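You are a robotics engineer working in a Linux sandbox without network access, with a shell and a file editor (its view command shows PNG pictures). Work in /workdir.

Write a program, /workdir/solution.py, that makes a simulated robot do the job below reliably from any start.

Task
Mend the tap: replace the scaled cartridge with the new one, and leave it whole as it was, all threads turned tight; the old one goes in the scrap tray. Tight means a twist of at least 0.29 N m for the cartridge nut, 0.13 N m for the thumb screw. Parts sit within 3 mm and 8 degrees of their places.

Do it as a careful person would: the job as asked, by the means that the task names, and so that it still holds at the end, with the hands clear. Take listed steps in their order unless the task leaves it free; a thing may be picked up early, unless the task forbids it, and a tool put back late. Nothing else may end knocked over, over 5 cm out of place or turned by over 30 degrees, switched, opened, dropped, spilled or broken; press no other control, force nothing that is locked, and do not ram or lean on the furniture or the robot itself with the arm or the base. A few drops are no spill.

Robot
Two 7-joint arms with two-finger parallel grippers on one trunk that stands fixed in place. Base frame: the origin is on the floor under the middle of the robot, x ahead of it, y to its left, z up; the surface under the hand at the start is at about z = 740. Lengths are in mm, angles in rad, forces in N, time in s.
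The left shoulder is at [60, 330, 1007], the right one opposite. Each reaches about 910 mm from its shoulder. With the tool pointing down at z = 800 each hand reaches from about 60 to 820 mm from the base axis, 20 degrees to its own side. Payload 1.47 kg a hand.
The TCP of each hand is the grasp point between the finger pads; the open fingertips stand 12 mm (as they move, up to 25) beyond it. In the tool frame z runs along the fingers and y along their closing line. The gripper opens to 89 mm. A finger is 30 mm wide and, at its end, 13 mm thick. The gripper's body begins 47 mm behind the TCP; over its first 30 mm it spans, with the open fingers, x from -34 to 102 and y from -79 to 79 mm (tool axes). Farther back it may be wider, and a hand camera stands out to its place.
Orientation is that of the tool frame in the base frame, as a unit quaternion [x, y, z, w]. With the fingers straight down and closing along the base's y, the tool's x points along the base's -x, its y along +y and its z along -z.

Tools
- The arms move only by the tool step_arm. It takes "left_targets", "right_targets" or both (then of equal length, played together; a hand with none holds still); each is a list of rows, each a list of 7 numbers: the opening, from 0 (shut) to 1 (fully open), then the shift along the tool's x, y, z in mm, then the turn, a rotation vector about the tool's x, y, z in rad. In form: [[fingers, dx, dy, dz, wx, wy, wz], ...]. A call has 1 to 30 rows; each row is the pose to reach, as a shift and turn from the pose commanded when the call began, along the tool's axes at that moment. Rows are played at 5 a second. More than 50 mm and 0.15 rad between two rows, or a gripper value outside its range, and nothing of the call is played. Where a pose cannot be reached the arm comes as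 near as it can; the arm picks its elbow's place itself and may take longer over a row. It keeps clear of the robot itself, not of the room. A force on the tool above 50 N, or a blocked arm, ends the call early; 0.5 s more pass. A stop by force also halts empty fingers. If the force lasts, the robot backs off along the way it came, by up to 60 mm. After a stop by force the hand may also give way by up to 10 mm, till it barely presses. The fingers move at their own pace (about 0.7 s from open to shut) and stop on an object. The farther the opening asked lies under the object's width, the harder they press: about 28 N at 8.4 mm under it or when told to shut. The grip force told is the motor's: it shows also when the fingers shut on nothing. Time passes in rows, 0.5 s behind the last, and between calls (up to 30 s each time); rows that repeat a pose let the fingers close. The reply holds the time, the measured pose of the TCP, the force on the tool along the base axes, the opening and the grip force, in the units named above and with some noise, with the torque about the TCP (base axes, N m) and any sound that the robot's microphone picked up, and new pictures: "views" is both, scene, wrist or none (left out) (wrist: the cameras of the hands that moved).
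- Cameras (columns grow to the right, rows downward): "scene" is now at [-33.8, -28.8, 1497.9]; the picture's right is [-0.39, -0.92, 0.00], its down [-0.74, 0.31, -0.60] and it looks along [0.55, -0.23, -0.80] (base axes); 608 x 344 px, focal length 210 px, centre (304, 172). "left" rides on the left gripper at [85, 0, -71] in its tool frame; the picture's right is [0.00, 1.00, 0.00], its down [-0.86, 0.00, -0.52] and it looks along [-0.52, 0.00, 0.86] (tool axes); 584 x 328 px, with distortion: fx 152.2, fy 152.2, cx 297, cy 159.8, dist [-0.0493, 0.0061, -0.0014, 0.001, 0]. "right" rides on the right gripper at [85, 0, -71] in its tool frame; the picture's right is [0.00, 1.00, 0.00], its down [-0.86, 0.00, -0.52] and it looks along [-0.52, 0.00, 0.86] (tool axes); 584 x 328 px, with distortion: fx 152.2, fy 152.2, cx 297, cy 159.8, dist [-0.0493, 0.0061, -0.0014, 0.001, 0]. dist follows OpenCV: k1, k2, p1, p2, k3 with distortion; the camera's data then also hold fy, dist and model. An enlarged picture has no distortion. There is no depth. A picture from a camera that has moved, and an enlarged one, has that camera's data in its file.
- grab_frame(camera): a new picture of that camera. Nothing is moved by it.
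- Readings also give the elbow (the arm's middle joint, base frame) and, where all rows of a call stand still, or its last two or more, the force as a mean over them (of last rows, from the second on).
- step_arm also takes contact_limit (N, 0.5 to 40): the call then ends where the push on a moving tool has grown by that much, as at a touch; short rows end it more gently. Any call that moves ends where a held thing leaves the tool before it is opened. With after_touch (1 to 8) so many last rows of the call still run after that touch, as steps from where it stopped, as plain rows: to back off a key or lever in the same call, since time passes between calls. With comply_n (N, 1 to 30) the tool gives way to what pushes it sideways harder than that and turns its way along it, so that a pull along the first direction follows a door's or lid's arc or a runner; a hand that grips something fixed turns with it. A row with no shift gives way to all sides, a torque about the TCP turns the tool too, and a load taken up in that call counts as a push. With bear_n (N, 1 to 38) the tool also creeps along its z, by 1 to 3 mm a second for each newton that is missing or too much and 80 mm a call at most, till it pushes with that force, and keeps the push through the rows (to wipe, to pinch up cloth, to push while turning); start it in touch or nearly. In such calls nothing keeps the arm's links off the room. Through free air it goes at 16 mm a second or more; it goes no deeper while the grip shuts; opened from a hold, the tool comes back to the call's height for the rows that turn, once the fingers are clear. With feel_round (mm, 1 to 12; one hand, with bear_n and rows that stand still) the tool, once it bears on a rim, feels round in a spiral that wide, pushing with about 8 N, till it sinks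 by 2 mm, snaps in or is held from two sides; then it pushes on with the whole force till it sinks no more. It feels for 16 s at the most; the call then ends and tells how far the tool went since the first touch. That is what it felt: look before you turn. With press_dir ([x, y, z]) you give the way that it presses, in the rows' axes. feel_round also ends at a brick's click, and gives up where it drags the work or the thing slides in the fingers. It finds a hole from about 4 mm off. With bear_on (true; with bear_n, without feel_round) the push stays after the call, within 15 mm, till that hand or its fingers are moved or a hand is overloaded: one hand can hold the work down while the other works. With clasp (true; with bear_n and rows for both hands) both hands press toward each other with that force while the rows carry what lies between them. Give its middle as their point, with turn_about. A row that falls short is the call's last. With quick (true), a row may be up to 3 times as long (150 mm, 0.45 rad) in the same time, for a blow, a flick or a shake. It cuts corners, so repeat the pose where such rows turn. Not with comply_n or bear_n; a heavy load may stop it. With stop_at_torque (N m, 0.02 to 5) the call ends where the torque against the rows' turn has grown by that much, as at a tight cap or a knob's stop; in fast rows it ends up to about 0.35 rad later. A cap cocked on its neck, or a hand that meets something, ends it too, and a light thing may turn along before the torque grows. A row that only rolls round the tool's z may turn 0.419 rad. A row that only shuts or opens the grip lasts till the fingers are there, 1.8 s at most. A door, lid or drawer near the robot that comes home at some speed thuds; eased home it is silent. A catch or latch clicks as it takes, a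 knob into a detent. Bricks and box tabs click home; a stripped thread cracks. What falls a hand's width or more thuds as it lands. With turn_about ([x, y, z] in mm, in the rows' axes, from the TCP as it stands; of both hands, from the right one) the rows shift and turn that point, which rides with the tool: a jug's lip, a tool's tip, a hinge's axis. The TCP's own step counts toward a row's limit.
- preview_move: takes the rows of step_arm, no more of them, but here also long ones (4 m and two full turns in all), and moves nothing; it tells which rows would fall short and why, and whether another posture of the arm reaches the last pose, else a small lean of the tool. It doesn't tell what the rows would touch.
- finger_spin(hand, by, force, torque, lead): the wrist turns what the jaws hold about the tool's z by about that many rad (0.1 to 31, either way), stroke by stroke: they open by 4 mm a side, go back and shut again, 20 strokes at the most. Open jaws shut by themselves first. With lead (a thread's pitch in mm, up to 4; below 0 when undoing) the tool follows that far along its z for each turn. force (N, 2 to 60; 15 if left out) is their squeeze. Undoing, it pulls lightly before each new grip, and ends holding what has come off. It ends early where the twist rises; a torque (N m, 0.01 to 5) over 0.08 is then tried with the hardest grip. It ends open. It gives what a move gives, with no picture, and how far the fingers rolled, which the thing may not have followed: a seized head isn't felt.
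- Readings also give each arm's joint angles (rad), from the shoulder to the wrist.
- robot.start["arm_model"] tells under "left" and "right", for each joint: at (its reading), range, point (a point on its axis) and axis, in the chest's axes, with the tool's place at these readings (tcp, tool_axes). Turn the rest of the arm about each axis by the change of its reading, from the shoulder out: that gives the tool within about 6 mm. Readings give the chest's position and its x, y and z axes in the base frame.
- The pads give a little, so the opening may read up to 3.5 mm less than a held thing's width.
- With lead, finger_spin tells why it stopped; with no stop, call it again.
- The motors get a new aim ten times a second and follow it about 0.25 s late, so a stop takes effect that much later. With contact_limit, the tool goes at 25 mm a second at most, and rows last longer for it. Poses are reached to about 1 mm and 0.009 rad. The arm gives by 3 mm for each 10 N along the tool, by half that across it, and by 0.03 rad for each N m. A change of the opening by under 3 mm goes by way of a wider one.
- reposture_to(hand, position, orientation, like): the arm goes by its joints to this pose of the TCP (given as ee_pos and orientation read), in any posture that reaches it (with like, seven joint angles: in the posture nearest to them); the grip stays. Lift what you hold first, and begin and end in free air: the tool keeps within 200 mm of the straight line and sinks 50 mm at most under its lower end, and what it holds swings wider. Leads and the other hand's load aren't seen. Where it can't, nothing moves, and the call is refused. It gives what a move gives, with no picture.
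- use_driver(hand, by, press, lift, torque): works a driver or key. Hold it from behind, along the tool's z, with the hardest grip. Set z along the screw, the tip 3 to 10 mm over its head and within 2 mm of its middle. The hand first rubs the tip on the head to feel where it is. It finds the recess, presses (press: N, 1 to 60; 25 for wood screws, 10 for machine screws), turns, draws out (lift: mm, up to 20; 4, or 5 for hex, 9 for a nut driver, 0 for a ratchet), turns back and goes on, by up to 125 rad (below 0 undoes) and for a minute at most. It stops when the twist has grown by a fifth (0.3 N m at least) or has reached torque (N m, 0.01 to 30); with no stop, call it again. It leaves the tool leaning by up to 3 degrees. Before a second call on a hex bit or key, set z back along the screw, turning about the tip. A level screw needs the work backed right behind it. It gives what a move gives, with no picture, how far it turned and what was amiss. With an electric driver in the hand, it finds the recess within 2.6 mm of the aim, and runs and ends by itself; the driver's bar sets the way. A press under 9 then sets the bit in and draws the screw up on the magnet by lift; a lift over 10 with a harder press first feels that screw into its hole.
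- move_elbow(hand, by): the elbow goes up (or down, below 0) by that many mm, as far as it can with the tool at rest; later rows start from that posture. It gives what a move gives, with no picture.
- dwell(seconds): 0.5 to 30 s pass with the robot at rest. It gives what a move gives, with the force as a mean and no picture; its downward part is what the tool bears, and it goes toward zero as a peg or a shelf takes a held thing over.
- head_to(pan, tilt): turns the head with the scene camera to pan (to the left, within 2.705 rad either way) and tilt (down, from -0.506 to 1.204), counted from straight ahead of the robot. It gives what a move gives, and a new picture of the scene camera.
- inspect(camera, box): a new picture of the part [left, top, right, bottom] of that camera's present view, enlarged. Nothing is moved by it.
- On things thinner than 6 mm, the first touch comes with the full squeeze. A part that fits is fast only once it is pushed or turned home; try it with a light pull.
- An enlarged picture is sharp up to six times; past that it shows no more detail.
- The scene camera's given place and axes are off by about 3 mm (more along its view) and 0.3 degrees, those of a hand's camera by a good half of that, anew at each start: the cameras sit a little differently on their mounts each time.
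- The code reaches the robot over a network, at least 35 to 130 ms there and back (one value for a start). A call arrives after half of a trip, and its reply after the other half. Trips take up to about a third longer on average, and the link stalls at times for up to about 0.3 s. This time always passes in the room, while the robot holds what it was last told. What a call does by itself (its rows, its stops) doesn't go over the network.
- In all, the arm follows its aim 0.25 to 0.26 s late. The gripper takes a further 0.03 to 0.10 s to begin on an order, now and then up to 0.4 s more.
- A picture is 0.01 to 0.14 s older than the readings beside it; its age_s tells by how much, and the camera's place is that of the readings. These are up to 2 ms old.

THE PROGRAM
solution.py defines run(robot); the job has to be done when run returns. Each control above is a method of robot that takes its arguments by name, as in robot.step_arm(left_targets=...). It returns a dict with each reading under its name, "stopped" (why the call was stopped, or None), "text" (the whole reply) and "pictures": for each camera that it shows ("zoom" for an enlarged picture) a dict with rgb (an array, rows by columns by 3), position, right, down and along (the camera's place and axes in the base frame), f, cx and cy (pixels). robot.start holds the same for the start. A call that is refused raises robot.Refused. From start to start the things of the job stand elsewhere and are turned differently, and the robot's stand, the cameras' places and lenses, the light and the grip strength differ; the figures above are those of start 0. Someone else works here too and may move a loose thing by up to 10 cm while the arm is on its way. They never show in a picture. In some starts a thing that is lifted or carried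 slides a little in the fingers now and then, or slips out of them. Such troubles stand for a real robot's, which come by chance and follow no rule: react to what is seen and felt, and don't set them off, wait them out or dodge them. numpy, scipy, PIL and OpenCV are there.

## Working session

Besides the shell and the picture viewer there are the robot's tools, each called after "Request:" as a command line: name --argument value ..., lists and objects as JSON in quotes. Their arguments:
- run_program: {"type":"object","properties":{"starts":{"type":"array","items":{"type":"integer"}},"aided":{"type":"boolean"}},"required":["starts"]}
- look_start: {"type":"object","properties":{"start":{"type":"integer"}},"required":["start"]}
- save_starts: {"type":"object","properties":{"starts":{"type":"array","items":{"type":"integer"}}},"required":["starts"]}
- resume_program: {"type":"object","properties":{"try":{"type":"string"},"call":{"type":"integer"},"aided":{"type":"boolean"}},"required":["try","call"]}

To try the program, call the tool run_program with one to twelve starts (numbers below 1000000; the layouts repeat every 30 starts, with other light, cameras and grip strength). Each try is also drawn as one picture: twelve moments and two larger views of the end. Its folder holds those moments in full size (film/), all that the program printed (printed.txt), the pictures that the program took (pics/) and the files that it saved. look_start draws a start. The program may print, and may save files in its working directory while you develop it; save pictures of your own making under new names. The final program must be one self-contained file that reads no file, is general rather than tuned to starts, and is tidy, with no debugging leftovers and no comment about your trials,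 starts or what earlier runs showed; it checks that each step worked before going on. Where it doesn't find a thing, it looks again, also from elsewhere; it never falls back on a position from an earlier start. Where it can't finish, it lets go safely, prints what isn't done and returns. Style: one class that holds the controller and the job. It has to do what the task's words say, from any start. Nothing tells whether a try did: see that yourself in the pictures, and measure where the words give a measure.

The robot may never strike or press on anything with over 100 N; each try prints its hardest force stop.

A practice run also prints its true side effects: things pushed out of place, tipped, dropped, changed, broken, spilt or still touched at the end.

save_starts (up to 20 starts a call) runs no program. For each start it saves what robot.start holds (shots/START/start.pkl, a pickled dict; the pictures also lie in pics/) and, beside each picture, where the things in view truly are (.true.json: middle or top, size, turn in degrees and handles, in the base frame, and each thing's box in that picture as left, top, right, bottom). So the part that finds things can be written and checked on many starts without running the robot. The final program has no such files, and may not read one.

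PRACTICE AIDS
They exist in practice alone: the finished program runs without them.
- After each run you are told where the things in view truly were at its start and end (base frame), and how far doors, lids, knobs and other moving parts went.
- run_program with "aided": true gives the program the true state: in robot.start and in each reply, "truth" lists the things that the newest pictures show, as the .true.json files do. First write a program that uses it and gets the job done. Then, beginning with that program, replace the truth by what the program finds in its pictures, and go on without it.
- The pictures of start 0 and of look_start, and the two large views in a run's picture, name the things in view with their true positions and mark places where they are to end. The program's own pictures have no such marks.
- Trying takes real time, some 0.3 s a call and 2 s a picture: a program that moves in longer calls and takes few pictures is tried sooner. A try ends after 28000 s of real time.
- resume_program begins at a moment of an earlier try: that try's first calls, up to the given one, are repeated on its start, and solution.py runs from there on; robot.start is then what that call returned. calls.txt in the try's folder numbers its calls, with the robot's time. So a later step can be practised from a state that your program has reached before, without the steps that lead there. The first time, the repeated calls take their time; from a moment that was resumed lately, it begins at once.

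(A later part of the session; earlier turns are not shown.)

```bash
cd /workdir && cat src/30_vision.py dev/lab.py dev/t1.py
```

```text
# ---------------------------------------------------------------- seeing

def make_view(picture, tool, opening, mount):
    """A picture with its camera, set right by the mount's error (a shift and a turn in tool axes)."""
    axes = np.array([picture["right"], picture["down"], picture["along"]], float).T
    tone = np.sqrt(picture["rgb"].astype(np.float32) / 255 + 0.01)
    return SimpleNamespace(
        picture=picture, tool=tool, opening=opening, tone=cv2.GaussianBlur(tone, (0, 0), 0.8), maps={},
        camera=(np.array(picture["position"], float) + tool[1] @ mount[:3], turn(tool[1] @ mount[3:]) @ axes),
        focal=float(picture["f"]), centre=np.array([picture["cx"], picture["cy"]], float),
        dist=picture.get("dist"))


def project(view, points):
    inner = local(view.camera, points)
    flat = inner[..., :2] / np.maximum(inner[..., 2:], 1.0)
    if view.dist is not None:
        k1, k2, p1, p2 = view.dist[:4]
        x, y = np.clip(flat[..., 0], -3, 3), np.clip(flat[..., 1], -3, 3)
        square = x * x + y * y
        radial = 1 + k1 * square + k2 * square ** 2
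        flat = np.stack([x * radial + 2 * p1 * x * y + p2 * (square + 2 * x * x),
                         y * radial + 2 * p2 * x * y + p1 * (square + 2 * y * y)], -1)
    return flat * view.focal + view.centre


def pixel_size(view, point):
    return float(max(local(view.camera, point)[2], 20.0) / view.focal)


def inside(view, pixels, margin=2):
    rows, columns = view.tone.shape[:2]
    return np.all((pixels >= margin) & (pixels < [columns - 1 - margin, rows - 1 - margin]), axis=-1)


def lookup(image, pixels):
    grid = pixels.reshape(len(pixels), -1, 2).astype(np.float32)
    found = cv2.remap(image, grid, None, cv2.INTER_LINEAR, borderMode=cv2.BORDER_REPLICATE)
    return found.reshape(pixels.shape[:-1] + image.shape[2:])


def hidden(points, eye, drums, blocks, shrink=0.35):
    """Which points a solid hides from the eye."""
    rays = eye - points
    rays[np.abs(rays) < 1e-9] = 1e-9
    result = np.zeros(len(points), bool)
    for radius, low, high in drums:
        a = np.sum(rays[:, :2] ** 2, 1)
        b = np.sum(rays[:, :2] * points[:, :2], 1)
        root = b * b - a * (np.sum(points[:, :2] ** 2, 1) - (radius - shrink) ** 2)
        span = np.sqrt(np.maximum(root, 0))
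        ends = np.sort((np.array([low + shrink, high - shrink]) - points[:, 2:]) / rays[:, 2:], 1)
        first, last = np.maximum((-b - span) / a, ends[:, 0]), np.minimum((-b + span) / a, ends[:, 1])
        result |= (root > 0) & (np.maximum(first, 0) < np.minimum(last, 1))
    for low, high in blocks:
        one, other = (np.add(low, shrink) - points) / rays, (np.subtract(high, shrink) - points) / rays
        first, last = np.minimum(one, other).max(1), np.maximum(one, other).min(1)
        result |= np.maximum(first, 0) < np.minimum(last, 1)
    return result


def hand_blocks(opening):
    """The gripper as blocks in tool axes: the fingers, their links and the body."""
    half, tip = opening / 2, tip_depth(opening)
    blocks = [((-34, -45, -200), (45, 45, -47))]
    for near, far, low, high in ((half - 0.8, half + 15, tip - 40, tip + 0.8), (half + 2, half + 32, -50, tip - 28)):
        blocks += [((-16, near, low), (16, far, high)), ((-16, -far, low), (16, -near, high))]
    return blocks


def in_sight(view, points, things):
    """Which points neither the fingers nor any of the things, (shape, pose) pairs, hide."""
    seen = inside(view, project(view, points))
    seen &= ~hidden(local(view.tool, points), local(view.tool, view.camera[0]), (), hand_blocks(view.opening), 0)
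    for solid, pose in things:
        seen &= ~hidden(local(pose, points), local(pose, view.camera[0]), solid.drums, solid.blocks)
    return seen


def contour(view, solid, pose, others=()):
    """The edge points of a thing that the view shows, in the thing's axes, with their normals in the picture."""
    points, tangents = [solid.points], [solid.tangents]
    eye = local(pose, view.camera[0])
    for radius, low, high in solid.drums:
        if high - low >= 5 and np.hypot(*eye[:2]) > radius:
            heights = np.arange(low + solid.spacing / 2, high, solid.spacing)
            for side in (-1, 1):
                foot = level(bearing(eye) + side * np.arccos(radius / np.hypot(*eye[:2]))) * radius
                points.append(foot + heights[:, None] * UP)
                tangents.append(np.tile(UP, (len(heights), 1)))
    points, tangents = np.concatenate(points), np.concatenate(tangents)
    along = project(view, place(pose, points + tangents * 0.5)) - project(view, place(pose, points))
    length = np.linalg.norm(along, axis=1)
    seen = in_sight(view, place(pose, points), [(solid, pose), *others])
    seen &= length > 0.12 / pixel_size(view, pose[0])
    return points[seen], along[seen][:, ::-1] * [-1, 1] / length[seen, None]


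def nearest_edges(view, pixels, normals, reach):
    """Search along each normal; gives the offset of the likeliest edge in pixels and its strength (0 to 1)."""
    steps = np.arange(-np.ceil(reach) - 1.5, np.ceil(reach) + 1.6, 0.5)
    line = pixels[:, None] + normals[:, None] * steps[:, None]
    aside = normals[:, None, ::-1] * [1.2, -1.2]
    profile = (lookup(view.tone, line) + lookup(view.tone, line + aside) + lookup(view.tone, line - aside)) / 3
    slope = np.linalg.norm(profile[:, 2:] - profile[:, :-2], axis=2)
    before, middle, after, steps = slope[:, :-2], slope[:, 1:-1], slope[:, 2:], steps[2:-2]
    strength = np.where((middle >= before) & (middle > after), middle ** 2 / (middle ** 2 + 0.025 ** 2), 0)
    best = np.argmax(strength * np.exp(-0.5 * (steps / (0.6 * reach)) ** 2), axis=1)
    chosen = np.arange(len(best)), best
    curve = np.minimum(before[chosen] - 2 * middle[chosen] + after[chosen], -1e-6)
    return steps[best] + np.clip(0.25 * (before[chosen] - after[chosen]) / curve, -0.25, 0.25), strength[chosen]


def colour_map(view, colour):
    """How well each pixel fits a colour, from 0 to 1."""
    if colour not in view.maps:
        rgb = cv2.GaussianBlur(view.picture["rgb"].astype(np.float32) / 255, (0, 0), 1.0)
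        hue, saturation, value = cv2.split(cv2.cvtColor(rgb, cv2.COLOR_RGB2HSV))

        def band(x, *corners):
            return np.interp(x, corners, [0, 1, 1, 0]).astype(np.float32)

        green = band(hue, 70, 90, 170, 185) * band(saturation, 0.08, 0.15, 0.6, 0.7) * band(value, 0.06, 0.12, 2, 3)
        pale = band(saturation, -1, 0, 0.25, 0.4) * (1 - green)
        view.maps.update(
            green=green, metal=pale, pale=pale * band(value, 0.12, 0.25, 2, 3),
            blue=band(hue, 200, 212, 240, 255) * band(saturation, 0.4, 0.6, 2, 3),
            brass=band(hue, 12, 24, 65, 85) * band(saturation, 0.15, 0.27, 2, 3),
            red=band((hue + 180) % 360, 160, 170, 190, 198) * band(saturation, 0.45, 0.6, 2, 3),
            dark=band(value, -1, 0, 0.2, 0.34) * (1 - 0.7 * green))
    return view.maps[colour]


def edge_maps(view, spread):
    """For eight directions of the normal: how clear an edge lies within spread pixels."""
    if spread not in view.maps:
        tone = cv2.GaussianBlur(view.tone, (0, 0), 0.3 + 0.25 * spread)
        dx, dy = cv2.Sobel(tone, -1, 1, 0, scale=0.125), cv2.Sobel(tone, -1, 0, 1, scale=0.125)
        xx, xy, yy = (dx * dx).sum(2), (dx * dy).sum(2), (dy * dy).sum(2)
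        clear = (xx + yy) / (xx + yy + (0.022 / (1 + 0.15 * spread)) ** 2)
        disc = cv2.getStructuringElement(cv2.MORPH_ELLIPSE, (spread // 2 * 2 + 1,) * 2)
        maps = []
        for a in np.arange(8) * PI / 8:
            share = (xx * np.cos(a) ** 2 + xy * np.sin(2 * a) + yy * np.sin(a) ** 2) / (xx + yy + 1e-9)
            maps.append(cv2.dilate((clear * share ** 4).astype(np.float32), disc))
        view.maps[spread] = np.array(maps) - 0.5 * np.mean(maps, 0)
    return view.maps[spread]


def likeness(view, solid, pose, shifts, spread, others=(), most=160):
    """How well the picture shows the thing at each shift of the pose: (by its edges, by its colours)."""
    def mean_at(images, layers, points):
        pixels = project(view, points[None] + shifts[:, None])
        seen = inside(view, pixels)
        index = np.where(seen[..., None], np.rint(pixels), 0).astype(int)
        return (images[layers, index[..., 1], index[..., 0]] * seen).sum(1) / max(len(points), 12)

    points, normals = contour(view, solid, pose, others)
    some = slice(None, None, len(points) // most + 1)
    directions = np.rint(np.arctan2(normals[some, 1], normals[some, 0]) / (PI / 8)).astype(int) % 8
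    by_edges = mean_at(edge_maps(view, spread), directions, place(pose, points[some]))
    seen = np.flatnonzero(in_sight(view, place(pose, solid.skin), [(solid, pose), *others]))
    seen = seen[::len(seen) // (most // 2) + 1]
    if len(seen) < 4:
        return by_edges, np.full(len(shifts), 0.5)
    names, layers = np.unique(solid.colours[seen], return_inverse=True)
    return by_edges, mean_at(np.array([colour_map(view, n) for n in names]), layers, place(pose, solid.skin[seen]))


def sweep(view, solid, poses, shifts, others=(), count=3):
    """The likeliest few of the poses, each tried at all shifts."""
    step = np.sort(np.linalg.norm(shifts - shifts[0], axis=1))[1] if len(shifts) > 1 else 1.0
    spread = int(np.clip(step / pixel_size(view, poses[0][0]), 1, 9))
    ranked = []
    for pose in poses:
        by_edges, by_colours = likeness(view, solid, pose, shifts, spread, others)
        score = by_edges + 0.35 * by_colours
        for _ in range(count):
            best = np.argmax(score)
            ranked.append((score[best], (pose[0] + shifts[best], pose[1])))
            score[np.linalg.norm(shifts - shifts[best], axis=1) < 3.1 * step] = -1
    return [pose for _, pose in sorted(ranked, key=lambda entry: -entry[0])[:count]]


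def level_shifts(reach, step):
    line = np.arange(-(reach // step), reach // step + 1) * step
    shifts = np.array([(x, y, 0.0) for x in line for y in line])
    return shifts[np.linalg.norm(shifts, axis=1) <= reach + 1e-6]


def edge_equations(view, solid, pose, reach, others=()):
    """For each edge point: where it is, how its pixel follows a shift of it, how far off it is, and its weight."""
    points, normals = contour(view, solid, pose, others)
    if not len(points):
        return np.zeros((0, 3)), np.zeros((0, 3)), np.zeros(0), np.zeros(0)
    points = place(pose, points)
    pixels = project(view, points)
    reach = max(reach / pixel_size(view, pose[0]), 1.5)
    offsets, strength = nearest_edges(view, pixels, normals, reach)
    slopes = np.stack([np.sum((project(view, points + 0.1 * axis) - pixels) * normals, 1) * 10 for axis in np.eye(3)], 1)
    return points, slopes, offsets, strength / (1 + (offsets / (0.35 * reach)) ** 2) ** 2


def refine(views, solid, pose, freedom, others=(), axes=np.eye(3), reaches=(3, 2, 2, 1.2, 1.2, 0.8, 0.8)):
    """Draw a pose onto the edges. freedom: how far it may well shift along, and turn about, each of the axes.

    Gives the pose and a score from 0 to 1: the share of its edges that is there, less what its colours lack.
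    """
    pivot, gone = solid.points.mean(0), np.zeros(6)
    stiffness = np.diag(1 / np.maximum(np.array(freedom, float), 1e-4) ** 2)
    for reach in reaches:
        centre = place(pose, pivot)
        normal, pull = stiffness.copy(), -stiffness @ gone
        for view in views:
            points, slopes, offsets, weights = edge_equations(view, solid, pose, reach, others)
            rows = np.hstack([slopes @ axes, np.cross(points - centre, slopes) @ axes])
            normal += 0.25 * (rows.T * weights) @ rows
            pull += 0.25 * (rows.T * weights) @ offsets
        step = np.linalg.solve(normal, pull)
        gone += step
        turned = turn(axes @ step[3:]) @ pose[1]
        pose = centre + axes @ step[:3] - turned @ pivot, turned
    scores = []
    for view in views:
        weights = edge_equations(view, solid, pose, max(1.6, 3 * pixel_size(view, pose[0])), others)[3]
        by_colours = likeness(view, solid, pose, np.zeros((1, 3)), 1, others)[1][0]
        scores.append(weights.sum() / max(len(weights), 40) * min(1.0, 0.4 + 0.8 * by_colours))
    return pose, float(np.mean(scores))


import json,glob,os,sys
for f in sorted(glob.glob('/workdir/src/[1-3]*.py')): exec(open(f).read())
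def load(path,mount=np.zeros(6)):
    path=path[:-4] if path.endswith('.png') else path
    d=json.load(open(path+'.json')); d['rgb']=cv2.imread(path+'.png')[:,:,::-1].copy()
    v=make_view(d,(np.array(d['tcp']),Rotation.from_quat(d['quat']).as_matrix()),d['width'],mount)
    v.truth={t['name']:t for t in d.get('truth') or []}; v.path=path; return v
def draw(v,things,sc=2,crop=None,rot=True):
    im=cv2.resize(v.picture['rgb'][:,:,::-1],None,fx=sc,fy=sc,interpolation=cv2.INTER_CUBIC); allp=[]
    for i,(s,p) in enumerate(things):
        pts,n=contour(v,s,p,things[:i]+things[i+1:]); px=(project(v,place(p,pts))+0.5)*sc-0.5; allp+=list(px)
        for q in px: cv2.circle(im,(int(q[0]*16),int(q[1]*16)),10,(255,0,255),-1,cv2.LINE_AA,4)
    if crop and allp:
        c=np.mean(allp,0).astype(int); x0=int(np.clip(c[0]-crop[0]//2,0,max(0,im.shape[1]-crop[0]))); y0=int(np.clip(c[1]-crop[1]//2,0,max(0,im.shape[0]-crop[1]))); im=im[y0:y0+crop[1],x0:x0+crop[0]]
    return im[::-1,::-1].copy() if rot else im
def sheet(ims,cols,out='/workdir/pics/a.png',labels=None):
    H=max(i.shape[0] for i in ims);W=max(i.shape[1] for i in ims); rows=-(-len(ims)//cols); M=np.zeros((H*rows,W*cols,3),np.uint8)
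    for k,i in enumerate(ims):
        i=i.copy()
        if labels: cv2.putText(i,str(labels[k]),(3,14),0,0.45,(0,255,255),1)
        M[k//cols*H:k//cols*H+i.shape[0],k%cols*W:k%cols*W+i.shape[1]]=i
    cv2.imwrite(out,M)
np.set_printoptions(precision=2,suppress=True,linewidth=170)
exec(open('/workdir/dev/lab.py').read())
D='runs/014_start0/'; S=SHAPES; Rt=turn_z(PI); ims=[]
for f,n,z in [('v001_tap','screw',869),('v005_lever_on','lever',865),('v030_dome_done','dome',828),('v011_nut_on','nut',832),('v023_new_on','new',815),('v019_empty','body',740)]:
    v=load(D+f); pose=(np.array([547,-100,z*1.]),Rt)
    p,sc=refine([v],S[n],pose,[3,3,0.0,0,0,0.05]); print(f,p[0],sc)
    ims.append(draw(v,[(S[n],p)],sc=2 if n!='body' else 1,crop=(520,520) if n!='body' else (584,328)))
sheet(ims,3)
```

```bash
cd /workdir && cat dev/base.py dev/a1.py
```

```text
import numpy as np, cv2, json
from scipy.spatial.transform import Rotation as Rot
DOWN = np.array([[-1., 0, 0], [0, 1, 0], [0, 0, -1]])
UP=np.array([0,0,1.])
def Rz(a): return Rot.from_rotvec([0,0,a]).as_matrix()
def Ry(a): return Rot.from_rotvec([0,a,0]).as_matrix()
def Rx(a): return Rot.from_rotvec([a,0,0]).as_matrix()
def wrap(a): return (a+np.pi)%(2*np.pi)-np.pi
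def at(xy,z): return np.array([xy[0],xy[1],z],float)
def tip(w): return float(np.interp(w,[0,11,22,31,40,49,58,71,88.7],[24.5,25.3,25.2,24.9,24.2,23.2,21.6,18.5,12.3]))
class C:
    def __init__(s, robot):
        s.r = robot; s.last = {}; s.truth={}; s.log=[]
        s.note(robot.start)
        if 'left_ee_pos' not in s.last: s.note(robot.dwell(seconds=0.5))
        s.grip={h:max(0,s.last[h+'_width']-(12 if s.last[h+'_grasp_force']>5 else 0)) for h in ('left','right')}
        s.cmd={}
        for h in ('left','right'): s.sync(h)
    def note(s, rep):
        s.last={**s.last,**rep}
        for t in rep.get('truth') or []: s.truth[t['name']]=t
        return rep
    def pose(s,h):
        return np.array(s.last[h+'_ee_pos']), Rot.from_quat(s.last[h+'_orientation']).as_matrix()
    def az(s,h):
        e=s.pose(h)[0]-np.array(s.last[h+'_elbow']); return np.arctan2(e[1],e[0])
    def yaw(s,h):
        p,R=s.pose(h); y=np.arctan2(-R[0,1],R[1,1])
        j=s.last[h+'_joint angles'][6]; est=s.az(h)+(j+np.pi)*(1 if h=='left' else -1)
        return est+wrap(y-est)
    def sync(s,h,keep_turn=False):
        p,R=s.pose(h); y=s.yaw(h); T=Rot.from_matrix(Rz(-y)@R@DOWN).as_rotvec()
        if keep_turn: y,T=s.cmd[h][1:]
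        s.cmd[h]=(p,y,T)
    def play(s,h,poses,quiet=False,**kw):
        rep=None
        while poses:
            part,poses=poses[:30],poses[30:]
            p0,y0,T0=s.cmd[h]; R0=Rz(y0)@Rot.from_rotvec(T0).as_matrix()@DOWN
            rows=[]; 
            for q,y,T,g in part:
                R=Rz(y)@Rot.from_rotvec(T).as_matrix()@DOWN
                rows.append([float(x) for x in [min(1,g/88.7),*(R0.T@(q-p0)),*Rot.from_matrix(R0.T@R).as_rotvec()]])
            rep=s.note(s.r.step_arm(**{h+'_targets':rows},views='none',**kw))
            s.cmd[h]=part[-1][:3]
            if rep['stopped'] or 'bear_n' in kw or 'comply_n' in kw:
                s.sync(h,keep_turn=abs(s.yaw(h)-part[-1][1])<0.02)
            elif abs(rep[h+'_ft_force'][2])<2 and np.linalg.norm(s.pose(h)[0]-s.cmd[h][0])>2.5: print('   RESYNC',np.round(s.pose(h)[0]-s.cmd[h][0],1)); s.sync(h,True)
            if rep['stopped']: break
        ex={k:v for k,v in rep.items() if k not in('stopped','text','t','pictures','truth') and not k.startswith(('left_','right_','chest','head')) and 'allow a turn' not in k}
        print('%.0f'%rep['t'],h[0],np.round(part[-1][0],1),'->',rep[h+'_ee_pos'],'y%.3f'%s.yaw(h),'j%.2f'%rep[h+'_joint angles'][6],'F',rep[h+'_ft_force'],'M',rep[h+'_moment'],'w',rep[h+'_width'],rep[h+'_grasp_force'],(rep['stopped'] or '')[:110],ex or '')
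        return rep
    def move(s,h,p=None,yaw=None,tilt=0,grip=None,step=45,hold=0,**kw):
        p0,y0,T0=s.cmd[h]
        p=p0 if p is None else np.array(p,float); yaw=y0 if yaw is None else yaw
        if grip is not None: s.grip[h]=grip
        T1=np.array([0,tilt,0.])
        roll=np.linalg.norm(p-p0)<1e-6 and np.linalg.norm(T1-T0)<1e-6 and abs(tilt)<1e-6
        n=max(np.linalg.norm(p-p0)/step,np.hypot(yaw-y0,np.linalg.norm(T1-T0))/(0.41 if roll else 0.145))
        k=int(max(1,np.ceil(n)))
        w=np.ones(k)
        if step>10 and np.linalg.norm(p-p0)>25: w=np.r_[0.5,np.ones(max(k-1,1)),0.5,0.2]
        u=list(np.cumsum(w)/w.sum())+[1]*hold
        return s.play(h,[(p0+(p-p0)*a,y0+(yaw-y0)*a,T0+(T1-T0)*a,s.grip[h]) for a in u],**kw)
    def fine(s,h,p,yaw=None,n=2,tol=0.5,**kw):
        r=s.move(h,p,yaw,**kw)
        for i in range(n):
            e=p-s.pose(h)[0]
            if np.linalg.norm(e[:2])<tol and abs(e[2])<1 or r['stopped']: break
            r=s.move(h,s.cmd[h][0]+e*0.8,**kw)
        return r
    def twist(s,h,by,dz=0,rate=0.41,hold=0,**kw):
        p0,y0,T0=s.cmd[h]; n=int(np.ceil(abs(by)/rate))
        return s.play(h,[(p0+UP*dz*i/n,y0+by*i/n,T0,s.grip[h]) for i in list(range(1,n+1))+[n]*hold],**kw)
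    def brief(s,h,r):
        print('   ',' | '.join(l.replace(h+'_','') for l in r['text'].split('\n') if not l.startswith(('left_' if h=='right' else 'right_','chest','head'))))
    def spin(s,h,**kw):
        r=s.note(s.r.finger_spin(hand=h,**kw)); s.grip[h]=max(0,r[h+'_width']-(12 if r[h+'_grasp_force']>5 else 0)); s.sync(h)
        print('SPIN',kw); s.brief(h,r)
        return r
    def show(s,*names):
        for n in names:
            t=s.truth.get(n); print('  TRUTH',[t[k] for k in ('name','centre','yaw','tilt')] if t else None)
    def keep(s,tag,h,rep):
        pic=list(rep['pictures'].values())[0]; k=len(s.log); name='v%03d_%s'%(k,tag)
        cv2.imwrite(name+'.png',pic['rgb'][:,:,::-1])
        d={a:(b.tolist() if hasattr(b,'tolist') else b) for a,b in pic.items() if a!='rgb'}
        d.update(hand=h,truth=rep.get('truth'),tcp=s.last.get(h+'_ee_pos'),quat=s.last.get(h+'_orientation'),width=s.last.get(h+'_width'))
        json.dump(d,open(name+'.json','w')); s.log.append(name); return pic
    def frame(s,h,tag):
        return s.keep(tag,h,s.note(s.r.grab_frame(camera=h)))
    def zoom(c,h,P,half,tag='z'):
        p,R=c.pose(h); o=p+R@np.array([85,0,-71.]); ax=R@np.array([[0,1,0],[-0.8556,0,-0.5178],[-0.5178,0,0.8556]]).T
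        q=ax.T@(np.array(P)-o); x,y=q[0]/q[2],q[1]/q[2]; r2=x*x+y*y; k=1-0.0493*r2+0.0061*r2*r2
        u,v=297+152.2*x*k,160+152.2*y*k; s=152.2*half/q[2]
        return c.keep(tag,h,c.note(c.r.inspect(camera=h,box=[int(max(0,u-s*1.78)),int(max(0,v-s)),int(min(584,u+s*1.78)),int(min(328,v+s))])))
L,Rr='left','right'
class Job(C):
    def T(s,n): return np.array(s.truth[n]['centre'],float)
    def go(s,h,xy,z,yaw,grip=None,high=960,**kw):
        p=s.cmd[h][0]
        if np.linalg.norm(p[:2]-xy[:2])>10:
            if p[2]<high: s.move(h,at(p,high))
            s.move(h,at(xy,max(high,z)),yaw,grip=grip)
        return s.move(h,at(xy,z),yaw,grip=grip,**kw)
    def unscrew(s,h,name,dia,pitch):
        lo=s.az(h)+0.3; hi=s.az(h)+5.95
        for k in range(9):
            s.move(h,grip=dia-12)
            z0=s.cmd[h][0].copy(); a=hi-s.cmd[h][1]; rise=pitch*a/2/np.pi
            r=s.twist(h,a,rise+2.5,hold=2); s.show(name)
            if r[h+'_mean force'][2]>-2.5:
                r=s.move(h,s.cmd[h][0]+UP*3,hold=2)
                if r[h+'_mean force'][2]>-2.5: return
            s.move(h,z0+UP*rise); s.move(h,grip=dia+9); s.twist(h,lo-hi)
    def screw_in(s,h,name,dia,pitch,torque):
        lo=s.az(h)+0.3; hi=s.az(h)+5.95
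        for k in range(9):
            z0=s.pose(h)[0][2]
            r=s.twist(h,lo-s.cmd[h][1],0,bear_n=4,stop_at_torque=torque); s.show(name)
            if r['stopped']: break
            p=s.pose(h)[0]
            r=s.move(h,at(s.cmd[h][0],p[2]+2.5),hold=2)
            s.move(h,at(s.cmd[h][0],p[2]))
            s.move(h,grip=dia+9); s.twist(h,hi-lo); s.move(h,grip=dia-12)
    def setdown(s,h,xy,z,yaw,dia,name):
        s.go(h,xy,z+8,yaw); s.move(h,at(xy,z-6),step=3,contact_limit=3); s.move(h,grip=dia+14)
        s.move(h,at(xy,850)); s.zoom(h,at(xy,750),60,'parked'); s.show(name)
    def apart(s):
        tap=s.tap
        s.move(Rr,[380,-420,1050],-0.5)
        s.go(L,tap,960,0.0,grip=50); s.frame(L,'tap'); s.zoom(L,at(tap,885),45,'tap')
        lo=s.az(L)+0.3
        s.go(L,tap,925,lo,grip=40); s.fine(L,at(tap,908.5))
        s.unscrew(L,'thumb screw',22,0.8)
        s.move(L,at(tap,960)); s.move(L,yaw=0.3); s.zoom(L,at(tap,930),30,'held_screw'); s.show('thumb screw')
        b=s.truth['tap kit board']; sock=s.T('tap kit board')+Rz(np.radians(b['yaw']))@[70,-40,0]
        s.go(L,sock,845,0.3); s.zoom(L,at(sock,780),50,'socket')
        off=s.pose(L)[0]-s.T('thumb screw'); s.fine(L,at(sock,769+12.5+off[2]+4))
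        s.move(L,hold=3,bear_n=5,feel_round=3); s.show('thumb screw')
        s.move(L,grip=34); s.move(L,at(sock,850)); s.zoom(L,at(sock,780),40,'parked'); s.show('thumb screw')
        s.go(L,tap,930,0,grip=56); s.zoom(L,at(tap,880),45,'lever_on'); s.fine(L,at(tap,891)); s.move(L,grip=27)
        s.move(L,at(tap,920),step=8); s.move(L,at(tap,960)); s.zoom(L,at(tap,940),45,'held_lever'); s.show('tap lever')
        s.setdown(L,s.park[0],765,0,39,'tap lever')
        s.go(L,tap,925,0,grip=66); s.zoom(L,at(tap,865),45,'dome_on'); s.fine(L,at(tap,865)); s.move(L,grip=38)
        s.move(L,at(tap,885),step=4); s.move(L,at(tap,960)); s.zoom(L,at(tap,945),45,'held_dome'); s.show('cover dome')
        s.setdown(L,s.park[1],778,0,50,'cover dome')
        s.go(L,tap,925,lo,grip=60); s.zoom(L,at(tap,855),45,'nut_on'); s.fine(L,at(tap,860))
        s.unscrew(L,'cartridge nut',45,1.5)
        s.move(L,at(tap,900),step=10); s.move(L,at(tap,960)); s.move(L,yaw=0); s.zoom(L,at(tap,945),45,'held_nut'); s.show('cartridge nut')
        s.setdown(L,s.park[2],768,0,45,'cartridge nut')
        s.go(L,tap,925,0,grip=60); s.zoom(L,at(tap,850),45,'old_on'); s.move(L,at(tap,960)); s.move(L,[420,300,1000],0.6)
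    def swap(s):
        tap=s.tap
        s.go(Rr,tap,925,-0.1,grip=50); s.zoom(Rr,at(tap,850),45,'old_on'); s.fine(Rr,at(tap,868)); s.move(Rr,grip=20)
        s.move(Rr,at(tap,900),step=4,contact_limit=25); s.move(Rr,at(tap,960)); s.zoom(Rr,at(tap,940),50,'held_old'); s.show('scaled cartridge')
        tray=s.T('scrap tray'); s.go(Rr,tray,815,-0.5); s.move(Rr,at(tray,790),step=3,contact_limit=3); s.move(Rr,grip=48)
        s.move(Rr,at(tray,900)); s.zoom(Rr,at(tray,760),70,'tray'); s.show('scaled cartridge'); s.move(Rr,[380,-420,1050],-0.5)
        s.go(L,tap,900,np.pi,grip=50); s.zoom(L,at(tap,835),40,'empty'); s.move(L,yaw=0); s.zoom(L,at(tap,835),40,'empty')
        c=s.T('new cartridge'); y=np.radians(s.truth['new cartridge']['yaw']+90); y=(y-0.1)%(2*np.pi)+0.1
        s.go(L,c,c[2]+80,y); s.zoom(L,c,50,'new'); s.fine(L,at(c,c[2]+21)); s.move(L,grip=20)
        s.move(L,at(c,960)); s.move(L,yaw=0.3); s.zoom(L,at(c,940),50,'held_new'); s.show('new cartridge')
        s.go(L,tap,905,0); s.zoom(L,at(tap,865),50,'new_over'); s.show('new cartridge')
        s.fine(L,at(tap,899)); s.move(L,hold=3,bear_n=10,feel_round=3); s.show('new cartridge')
        s.move(L,grip=48); s.move(L,at(tap,925)); s.zoom(L,at(tap,850),45,'new_on'); s.show('new cartridge')
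    def pick(s,name,xy,z,dia,yaw=0):
        s.go(L,xy,z+60,yaw,grip=dia+16); s.zoom(L,at(xy,z-15),50,'pick'); s.fine(L,at(xy,z)); s.move(L,grip=dia-12); s.move(L,at(xy,960)); s.show(name)
    def together(s):
        tap=s.tap
        s.pick('cartridge nut',s.T('cartridge nut'),768,45)
        s.go(L,tap,925,0); hi=s.az(L)+5.95; s.move(L,yaw=hi-0.6); s.fine(L,at(tap,914)); s.zoom(L,at(tap,880),45,'nut_over')
        s.move(L,at(tap,860),step=3,contact_limit=4); s.show('cartridge nut'); s.zoom(L,at(tap,850),45,'nut_set')
        s.twist(L,0.6,bear_n=4)
        s.screw_in(L,'cartridge nut',45,1.5,0.25)
        for i in range(5): s.twist(L,-0.04,hold=1); s.show('cartridge nut')
        s.move(L,grip=60); s.move(L,at(tap,925)); s.move(L,yaw=0); s.zoom(L,at(tap,855),45,'nut_done')
        s.pick('cover dome',s.T('cover dome'),778,50)
        s.go(L,tap,925,0); s.fine(L,at(tap,912)); s.zoom(L,at(tap,885),45,'dome_over')
        s.move(L,at(tap,860),step=3,contact_limit=4); s.show('cover dome'); s.move(L,hold=6,bear_n=20); s.show('cover dome')
        s.move(L,grip=66); s.move(L,at(tap,925)); s.zoom(L,at(tap,865),45,'dome_done'); s.show('cover dome')
        t=s.truth['tap lever']; y=np.radians(t['yaw']+90); hub=s.T('tap lever')+Rz(y)@[34.5,0,0]
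        s.pick('tap lever',hub,765.5,39,y)
        s.go(L,tap,925,0); s.fine(L,at(tap,910)); s.zoom(L,at(tap,885),45,'lever_over'); s.show('tap lever')
        s.move(L,hold=3,bear_n=6,feel_round=3); s.show('tap lever')
        s.move(L,grip=54); s.move(L,at(tap,930)); s.zoom(L,at(tap,880),45,'lever_done'); s.show('tap lever')
        c=s.T('thumb screw'); s.pick('thumb screw',c,c[2]+27.5,22,0.3)
        s.go(L,tap,935,0); s.move(L,yaw=hi-0.6); s.fine(L,at(tap,925)); s.zoom(L,at(tap,890),35,'screw_over')
        s.move(L,hold=3,bear_n=4,feel_round=2); s.show('thumb screw')
        s.twist(L,0.6,bear_n=4)
        s.screw_in(L,'thumb screw',22,0.8,0.12)
        for i in range(5): s.twist(L,-0.03,hold=1); s.show('thumb screw')
        s.move(L,grip=40); s.move(L,at(tap,960)); s.move(L,yaw=0); s.zoom(L,at(tap,885),45,'done')
def run(robot):
    j=Job(robot); j.tap=np.array([547.,-100]); j.park=[np.array([400.,10]),np.array([390.,110]),np.array([390.,200])]
    j.apart(); j.swap(); j.together()
```

```bash
cd /workdir && ls runs runs/014_start0 runs/015_start17 && cat lay.py && python3 lay.py && cat dev/p1.py
```

```text
runs:
003_start17
004_start20
005_start0
006_start0
007_start0
008_start0
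009_start0
010_start0
011_start0
012_start0
013_start0
014_start0
015_start1
015_start11
015_start17
015_start19
015_start2
015_start20
015_start24
015_start3
015_start4
015_start5
015_start7
015_start9

runs/014_start0:
calls.txt
film
film.png
pics
printed.txt
solution.py
v000_tap.json
v000_tap.png
v001_tap.json
v001_tap.png
v002_held_screw.json
v002_held_screw.png
v003_socket.json
v003_socket.png
v004_parked.json
v004_parked.png
v005_lever_on.json
v005_lever_on.png
v006_held_lever.json
v006_held_lever.png
v007_parked.json
v007_parked.png
v008_dome_on.json
v008_dome_on.png
v009_held_dome.json
v009_held_dome.png
v010_parked.json
v010_parked.png
v011_nut_on.json
v011_nut_on.png
v012_held_nut.json
v012_held_nut.png
v013_parked.json
v013_parked.png
v014_old_on.json
v014_old_on.png
v015_old_on.json
v015_old_on.png
v016_held_old.json
v016_held_old.png
v017_tray.json
v017_tray.png
v018_empty.json
v018_empty.png
v019_empty.json
v019_empty.png
v020_new.json
v020_new.png
v021_held_new.json
v021_held_new.png
v022_new_over.json
v022_new_over.png
v023_new_on.json
v023_new_on.png
v024_pick.json
v024_pick.png
v025_nut_over.json
v025_nut_over.png
v026_nut_set.json
v026_nut_set.png
v027_nut_done.json
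v027_nut_done.png
v028_pick.json
v028_pick.png
v029_dome_over.json
v029_dome_over.png
v030_dome_done.json
v030_dome_done.png
v031_pick.json
v031_pick.png
v032_lever_over.json
v032_lever_over.png
v033_lever_done.json
v033_lever_done.png
v034_pick.json
v034_pick.png
v035_screw_over.json
v035_screw_over.png
v036_done.json
v036_done.png

runs/015_start17:
calls.txt
film
film.png
pics
printed.txt
solution.py
v000_survey.json
v000_survey.png
v001_survey.json
v001_survey.png
v002_tap.json
v002_tap.png
v003_tap.json
v003_tap.png
v004_tap.json
v004_tap.png
v005_tap.json
v005_tap.png
v006_tap.json
v006_tap.png
v007_socket.json
v007_socket.png
v008_socket.json
v008_socket.png
v009_new.json
v009_new.png
v010_new.json
v010_new.png
import json,glob,pickle,numpy as np
for s in range(30):
    T={}
    for f in glob.glob(f'shots/{s}/pics/*.true.json'):
        for t in json.load(open(f))['things']: T[t['name']]=t
    d=pickle.load(open(f'shots/{s}/start.pkl','rb'))
    print(s,' | '.join(f"{n[:9]} {[int(x) for x in T[n]['centre']]} {T[n]['yaw']:.0f}" for n in ['mixer tap','cover dome','tap lever','new cartridge','scrap tray'] if n in T), [n for n in T if n not in ['mixer tap','cover dome','tap lever','new cartridge','scrap tray','scrap','thumb screw']])
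    print('     ',d['left_ee_pos'],d['right_ee_pos'],d['head pan, tilt'],d['chest position'], d['left_orientation'], [T[n]['size'] for n in ['mixer tap','tap lever','new cartridge'] if n in T])
0 mixer tap [512, -100, 790] -90 | cover dom [547, -100, 846] -90 | tap lever [513, -100, 873] -90 | new cartr [517, 55, 787] -41 | scrap tra [562, -363, 755] -105 []
      [317.5, 41.2, 1167.2] [364.6, -285.1, 1135.6] [-0.4, 0.929] [0.1, 0.1, 1006.8] [0.0, 1.0, 0.0, 0.0] [[140.0, 160.0, 101.0], [39.0, 107.0, 17.0], [34.0, 37.0, 66.0]]
1 mixer tap [612, -50, 790] -90 | cover dom [647, -50, 846] -90 | tap lever [613, -50, 873] -90 | new cartr [623, 206, 787] -179 ['tap kit board']
      [374.5, 114.1, 1075.2] [334.9, -202.5, 1151.3] [-0.016, 0.794] [-0.0, -0.1, 1007.2] [0.0, 1.0, 0.0, 0.0] [[140.0, 160.0, 101.0], [39.0, 107.0, 17.0], [34.0, 37.0, 66.0]]
2 mixer tap [412, 50, 790] -90 | cover dom [447, 50, 846] -90 | tap lever [413, 50, 873] -90 | new cartr [312, 196, 773] 42 | scrap tra [461, -140, 755] -104 ['tap leaflet', 'tap kit board']
      [355.2, 164.9, 1147.0] [381.2, -90.0, 1131.4] [0.089, 1.002] [0.2, -0.1, 1007.1] [0.0, 1.0, 0.0, 0.0] [[140.0, 160.0, 101.0], [39.0, 107.0, 17.0], [34.0, 37.0, 66.0]]
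3 mixer tap [562, 0, 790] -90 | cover dom [597, 0, 846] -90 | tap lever [563, 0, 873] -90 | new cartr [602, 245, 787] 38 | scrap tra [664, -164, 755] -97 ['tap kit board']
      [367.4, 136.0, 1125.8] [432.5, -164.2, 1074.2] [-0.016, 0.855] [0.0, 0.1, 1006.9] [0.0, 1.0, 0.0, 0.0] [[140.0, 160.0, 101.0], [39.0, 107.0, 17.0], [34.0, 37.0, 66.0]]
4 mixer tap [562, -100, 790] -90 | cover dom [597, -100, 846] -90 | tap lever [563, -100, 873] -90 | new cartr [667, 213, 787] 147 | scrap tra [635, -350, 755] -82 ['tap kit board']
      [374.9, 112.8, 1083.1] [383.5, -258.8, 1091.8] [-0.133, 0.822] [-0.1, -0.2, 1007.0] [0.0, 1.0, 0.0, 0.0] [[140.0, 160.0, 101.0], [39.0, 107.0, 17.0], [34.0, 37.0, 66.0]]
5 mixer tap [412, -50, 790] -90 | cover dom [447, -50, 846] -90 | tap lever [413, -50, 873] -90 | new cartr [384, 208, 787] -156 | scrap tra [493, -294, 755] -73 ['tap kit board', 'tap leaflet']
      [381.6, 87.4, 1127.7] [354.2, -167.2, 1091.0] [-0.206, 1.005] [-0.2, -0.2, 1006.9] [0.0, 1.0, 0.0, 0.0] [[140.0, 160.0, 101.0], [39.0, 107.0, 17.0], [34.0, 37.0, 66.0]]
6 mixer tap [562, 0, 790] -90 | cover dom [597, 0, 846] -90 | tap lever [563, 0, 873] -90 | new cartr [505, 321, 787] -82 | scrap tra [640, -239, 755] -105 ['tap kit board']
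      [359.1, 156.3, 1086.3] [432.0, -165.5, 1062.6] [-0.045, 0.894] [0.1, -0.1, 1006.9] [0.0, 1.0, 0.0, 0.0] [[140.0, 160.0, 101.0], [39.0, 107.0, 17.0], [34.0, 37.0, 66.0]]
7 mixer tap [462, -50, 790] -90 | cover dom [497, -50, 846] -90 | tap lever [463, -50, 873] -90 | new cartr [514, 343, 773] -147 | scrap tra [505, -248, 755] -115 ['tap kit board']
      [366.5, 138.4, 1090.7] [341.3, -191.8, 1144.3] [0.099, 0.955] [0.0, 0.1, 1006.9] [0.0, 1.0, 0.0, 0.0] [[140.0, 160.0, 101.0], [39.0, 107.0, 17.0], [34.0, 37.0, 66.0]]
8 mixer tap [412, 0, 790] -90 | cover dom [447, 0, 846] -90 | tap lever [413, 0, 873] -90 | new cartr [515, 375, 773] 94 | scrap tra [474, -159, 755] -94 ['tap leaflet', 'tap kit board']
      [365.0, 142.1, 1134.1] [380.3, -93.0, 1100.9] [0.131, 0.953] [0.2, 0.0, 1007.1] [0.0, 1.0, 0.0, 0.0] [[140.0, 160.0, 101.0], [39.0, 107.0, 17.0], [34.0, 37.0, 66.0]]
9 mixer tap [462, 0, 790] -90 | cover dom [497, 0, 846] -90 | tap lever [463, 0, 873] -90 | new cartr [389, 299, 787] -10 | scrap tra [566, -233, 755] -58 ['tap kit board', 'tap leaflet']
      [370.0, 128.5, 1087.2] [367.5, -135.2, 1082.9] [0.127, 0.946] [-0.0, -0.0, 1007.0] [0.0, 1.0, 0.0, 0.0] [[140.0, 160.0, 101.0], [39.0, 107.0, 17.0], [34.0, 37.0, 66.0]]
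10 mixer tap [512, 0, 790] -90 | cover dom [547, 0, 846] -90 | tap lever [513, 0, 873] -90 | new cartr [606, 207, 787] 167 []
      [357.9, 158.7, 1164.2] [362.4, -148.3, 1158.0] [0.024, 0.89] [-0.0, -0.0, 1007.1] [0.0, 1.0, 0.0, 0.0] [[140.0, 160.0, 101.0], [39.0, 107.0, 17.0], [34.0, 37.0, 66.0]]
11 mixer tap [462, 0, 790] -90 | cover dom [497, 0, 846] -90 | tap lever [463, 0, 873] -90 | new cartr [399, 387, 773] -96 | scrap tra [506, -225, 755] -99 ['tap kit board', 'tap leaflet']
      [428.8, 173.7, 1067.1] [435.4, -156.5, 1062.7] [0.164, 0.953] [0.1, -0.0, 1006.9] [0.0, 1.0, 0.0, 0.0] [[140.0, 160.0, 101.0], [39.0, 107.0, 17.0], [34.0, 37.0, 66.0]]
12 mixer tap [562, -50, 790] -90 | cover dom [597, -50, 846] -90 | tap lever [563, -50, 873] -90 | new cartr [482, 131, 787] -168 | scrap tra [618, -214, 755] -83 ['tap kit board']
      [371.6, 123.4, 1088.4] [435.0, -255.5, 1063.1] [-0.215, 0.944] [-0.1, -0.2, 1006.9] [0.0, 1.0, 0.0, 0.0] [[140.0, 160.0, 101.0], [39.0, 107.0, 17.0], [34.0, 37.0, 66.0]]
13 mixer tap [562, -100, 790] -90 | cover dom [597, -100, 846] -90 | tap lever [563, -100, 873] -90 | new cartr [470, 218, 787] 74 | scrap tra [605, -295, 755] -83 ['tap kit board']
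      [371.6, 123.3, 1162.8] [404.8, -225.1, 1060.5] [-0.18, 0.935] [-0.1, 0.0, 1007.0] [0.0, 1.0, 0.0, 0.0] [[140.0, 160.0, 101.0], [39.0, 107.0, 17.0], [34.0, 37.0, 66.0]]
14 mixer tap [562, 0, 790] -90 | cover dom [597, 0, 846] -90 | tap lever [563, 0, 873] -90 | new cartr [667, 309, 773] -143 | scrap tra [611, -199, 755] -91 ['tap kit board']
      [342.8, 189.1, 1116.6] [374.0, -116.4, 1100.6] [0.093, 0.852] [-0.2, 0.1, 1007.2] [0.0, 1.0, 0.0, 0.0] [[140.0, 160.0, 101.0], [39.0, 107.0, 17.0], [34.0, 37.0, 66.0]]
15 mixer tap [462, 50, 790] -90 | cover dom [497, 50, 846] -90 | tap lever [463, 50, 873] -90 | new cartr [426, 197, 787] -9 | scrap tra [523, -215, 755] -84 ['tap kit board', 'tap leaflet']
      [408.2, 218.5, 1077.2] [377.9, -102.3, 1076.4] [0.077, 0.944] [0.1, 0.1, 1007.0] [0.0, 1.0, 0.0, 0.0] [[140.0, 160.0, 101.0], [39.0, 107.0, 17.0], [34.0, 37.0, 66.0]]
16 mixer tap [512, -50, 790] -90 | cover dom [547, -50, 846] -90 | tap lever [513, -50, 873] -90 | new cartr [555, 231, 787] -88 | scrap tra [556, -319, 755] -111 ['tap kit board']
      [381.6, 87.9, 1081.1] [394.0, -243.0, 1091.2] [-0.016, 0.897] [0.1, -0.2, 1006.9] [-0.001, 1.0, 0.0, 0.0] [[140.0, 160.0, 101.0], [39.0, 107.0, 17.0], [34.0, 37.0, 66.0]]
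17 mixer tap [512, 50, 790] -90 | cover dom [547, 50, 846] -90 | tap lever [513, 50, 873] -90 | new cartr [432, 132, 756] 12 | scrap tra [559, -152, 755] -75 ['tap kit board']
      [364.0, 144.6, 1144.2] [356.3, -162.7, 1090.8] [-0.129, 0.953] [0.1, -0.0, 1007.2] [0.0, 1.0, 0.0, 0.0] [[140.0, 160.0, 101.0], [39.0, 107.0, 17.0], [34.0, 37.0, 66.0]]
18 mixer tap [412, -50, 790] -90 | cover dom [447, -50, 846] -90 | tap lever [413, -50, 873] -90 | new cartr [449, 230, 787] 49 | scrap tra [496, -255, 755] -63 ['tap leaflet', 'tap kit board']
      [380.2, 93.1, 1106.7] [361.2, -151.1, 1158.5] [-0.19, 0.972] [-0.0, -0.1, 1007.0] [0.0, 1.0, 0.0, 0.0] [[140.0, 160.0, 101.0], [39.0, 107.0, 17.0], [34.0, 37.0, 66.0]]
19 mixer tap [512, 100, 790] -90 | cover dom [547, 100, 846] -90 | tap lever [513, 100, 873] -90 | new cartr [626, 467, 773] 70 | scrap tra [578, -108, 755] -96 ['tap kit board']
      [398.9, 234.9, 1068.0] [384.2, -75.3, 1130.3] [0.319, 0.895] [0.0, -0.0, 1006.9] [0.0, 1.0, 0.0, 0.0] [[140.0, 160.0, 101.0], [39.0, 107.0, 17.0], [34.0, 37.0, 66.0]]
20 mixer tap [412, -50, 790] -90 | cover dom [447, -50, 846] -90 | tap lever [413, -50, 873] -90 | new cartr [415, 33, 764] 0 | scrap tra [464, -306, 755] -107 ['tap kit board', 'tap leaflet']
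      [381.0, 90.7, 1065.4] [378.0, -266.5, 1125.6] [-0.311, 0.986] [-0.2, -0.0, 1007.1] [0.0, 1.0, 0.0, 0.0] [[140.0, 160.0, 101.0], [39.0, 107.0, 17.0], [34.0, 37.0, 66.0]]
21 mixer tap [462, 0, 790] -90 | cover dom [497, 0, 846] -90 | tap lever [463, 0, 873] -90 | new cartr [464, 352, 773] -15 | scrap tra [513, -173, 755] -113 ['tap kit board']
      [342.2, 190.5, 1115.1] [372.3, -121.3, 1158.1] [0.087, 0.915] [0.2, -0.0, 1007.0] [0.0, 1.0, 0.0, 0.0] [[140.0, 160.0, 101.0], [39.0, 107.0, 17.0], [34.0, 37.0, 66.0]]
22 mixer tap [512, -100, 790] -90 | cover dom [547, -100, 846] -90 | tap lever [513, -100, 873] -90 | new cartr [466, 87, 787] 119 | scrap tra [607, -337, 755] -102 ['tap kit board']
      [384.8, 72.9, 1094.3] [421.3, -341.8, 1057.3] [-0.251, 0.93] [-0.0, -0.0, 1007.1] [0.0, 1.0, 0.0, 0.0] [[140.0, 160.0, 101.0], [39.0, 107.0, 17.0], [34.0, 37.0, 66.0]]
23 mixer tap [512, -100, 790] -90 | cover dom [547, -100, 846] -90 | tap lever [513, -100, 873] -90 | new cartr [436, 253, 773] -140 | scrap tra [567, -293, 755] -84 ['tap kit board']
      [383.3, 80.4, 1066.1] [388.2, -251.5, 1119.5] [0.089, 0.908] [-0.1, 0.1, 1006.9] [-0.001, 1.0, 0.0, 0.0] [[140.0, 160.0, 101.0], [39.0, 107.0, 17.0], [34.0, 37.0, 66.0]]
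24 mixer tap [462, 50, 790] -90 | cover dom [497, 50, 846] -90 | tap lever [463, 50, 873] -90 | new cartr [547, 148, 757] 12 | scrap tra [531, -145, 755] -58 ['tap kit board']
      [347.4, 180.8, 1147.0] [378.6, -100.2, 1104.6] [-0.031, 0.916] [-0.1, -0.0, 1007.1] [0.0, 1.0, 0.0, 0.0] [[140.0, 160.0, 101.0], [39.0, 107.0, 17.0], [34.0, 37.0, 66.0]]
25 mixer tap [412, -50, 790] -90 | cover dom [447, -50, 846] -90 | tap lever [413, -50, 873] -90 | new cartr [404, 153, 787] -43 | scrap tra [459, -266, 755] -78 ['tap kit board']
      [367.8, 134.3, 1133.0] [320.2, -225.8, 1160.8] [-0.08, 0.972] [-0.3, 0.2, 1007.0] [-0.001, 1.0, 0.0, 0.0] [[140.0, 160.0, 101.0], [39.0, 107.0, 17.0], [34.0, 37.0, 66.0]]
26 mixer tap [412, 0, 790] -90 | cover dom [447, 0, 846] -90 | tap lever [413, 0, 873] -90 | new cartr [536, 302, 773] 115 | scrap tra [461, -163, 755] -101 ['tap kit board', 'tap leaflet']
      [423.6, 186.1, 1072.1] [378.6, -100.2, 1165.0] [-0.016, 0.958] [0.0, 0.1, 1006.9] [0.0, 1.0, 0.0, 0.0] [[140.0, 160.0, 101.0], [39.0, 107.0, 17.0], [34.0, 37.0, 66.0]]
27 mixer tap [512, -50, 790] -90 | cover dom [547, -50, 846] -90 | tap lever [513, -50, 873] -90 | new cartr [520, 234, 787] -104 | scrap tra [585, -226, 755] -96 ['tap kit board']
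      [363.1, 146.8, 1128.5] [354.2, -167.2, 1103.0] [0.072, 0.885] [0.1, 0.0, 1007.2] [0.0, 1.0, 0.0, 0.0] [[140.0, 160.0, 101.0], [39.0, 107.0, 17.0], [34.0, 37.0, 66.0]]
28 mixer tap [512, 100, 790] -90 | cover dom [547, 100, 846] -90 | tap lever [513, 100, 873] -90 | new cartr [461, 379, 787] 18 | scrap tra [584, -155, 755] -115 ['tap kit board', 'tap leaflet', 'clip pack', 'olive pack']
      [510.2, 399.7, 1076.2] [378.4, -100.3, 1135.3] [0.049, 0.918] [0.0, -0.2, 1007.1] [0.0, 1.0, 0.0, 0.0] [[140.0, 160.0, 101.0], [39.0, 107.0, 17.0], [34.0, 37.0, 66.0]]
29 mixer tap [412, 100, 790] -90 | cover dom [447, 100, 846] -90 | tap lever [413, 100, 873] -90 | new cartr [461, 379, 787] 103 | scrap tra [469, -124, 755] -59 ['tap kit board', 'tap leaflet']
      [418.7, 331.6, 1075.1] [493.5, -86.4, 1106.1] [0.271, 0.991] [-0.2, -0.0, 1007.1] [0.0, 1.0, 0.0, 0.0] [[140.0, 160.0, 101.0], [39.0, 107.0, 17.0], [34.0, 37.0, 66.0]]
L,Rr='left','right'
class Job(C):
    def T(s,n): return np.array(s.truth[n]['centre'],float)
    def go(s,h,xy,z,yaw,grip=None,high=960,**kw):
        p=s.cmd[h][0]
        if np.linalg.norm(p[:2]-xy[:2])>10:
            if p[2]<high: s.move(h,at(p,high))
            s.move(h,at(xy,max(high,z)),yaw,grip=grip)
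        return s.move(h,at(xy,z),yaw,grip=grip,**kw)
def run(robot):
    s=Job(robot)
    s.move(Rr,[330,-450,1100],-0.5)
    s.move(L,[360,60,1150],0); s.frame(L,'survey')
    s.keep('survey',L,s.note(robot.inspect(camera=L,box=[147,50,447,218])))
    tap=s.T('cover dome')
    s.go(L,tap+[0,0,0],950,0); s.zoom(L,at(tap,850)-[10,0,0],75,'tap')
    for y in (0,1.6,3.2,4.7):
        s.go(L,tap,935,y); s.zoom(L,at(tap,885),45,'tap')
    s.move(L,yaw=0.3)
    b=s.truth['tap kit board']; sock=s.T('tap kit board')+Rz(np.radians(b['yaw']))@[70,-40,0]
    s.go(L,sock,900,0.3); s.zoom(L,at(sock,765),90,'socket'); s.zoom(L,at(sock,765),35,'socket')
    s.show('new cartridge')
    c=s.T('new cartridge')
    s.go(L,c,900,0.5); s.zoom(L,c,55,'new'); s.show('new cartridge')
    if s.truth['new cartridge']['tilt']>10:
        s.go(L,c,930,np.pi); s.zoom(L,c,55,'new'); return
    for k in range(3):
        c=s.T('new cartridge'); y=np.radians(s.truth['new cartridge']['yaw']+90); y=(y-0.3)%(2*np.pi)+0.3
        if y>5.5: y-=np.pi
        if s.truth['new cartridge']['tilt']>10: break
        s.go(L,c,c[2]+75,y,grip=50); s.show('new cartridge'); s.move(L,at(c,c[2]+21)); s.move(L,grip=20); s.show('new cartridge')
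        s.move(L,at(c,950)); s.show('new cartridge'); s.move(L,at(tap,950),1.0); s.show('new cartridge'); s.move(L,at(c,950),2.0)
        s.zoom(L,at(c,935),50,'held_new'); s.show('new cartridge')
        s.move(L,at(c,c[2]+28)); s.show('new cartridge'); s.move(L,at(c,c[2]+17),step=4,contact_limit=3); s.move(L,grip=50); s.move(L,at(c,c[2]+90)); s.zoom(L,c,55,'new'); s.show('new cartridge')
```

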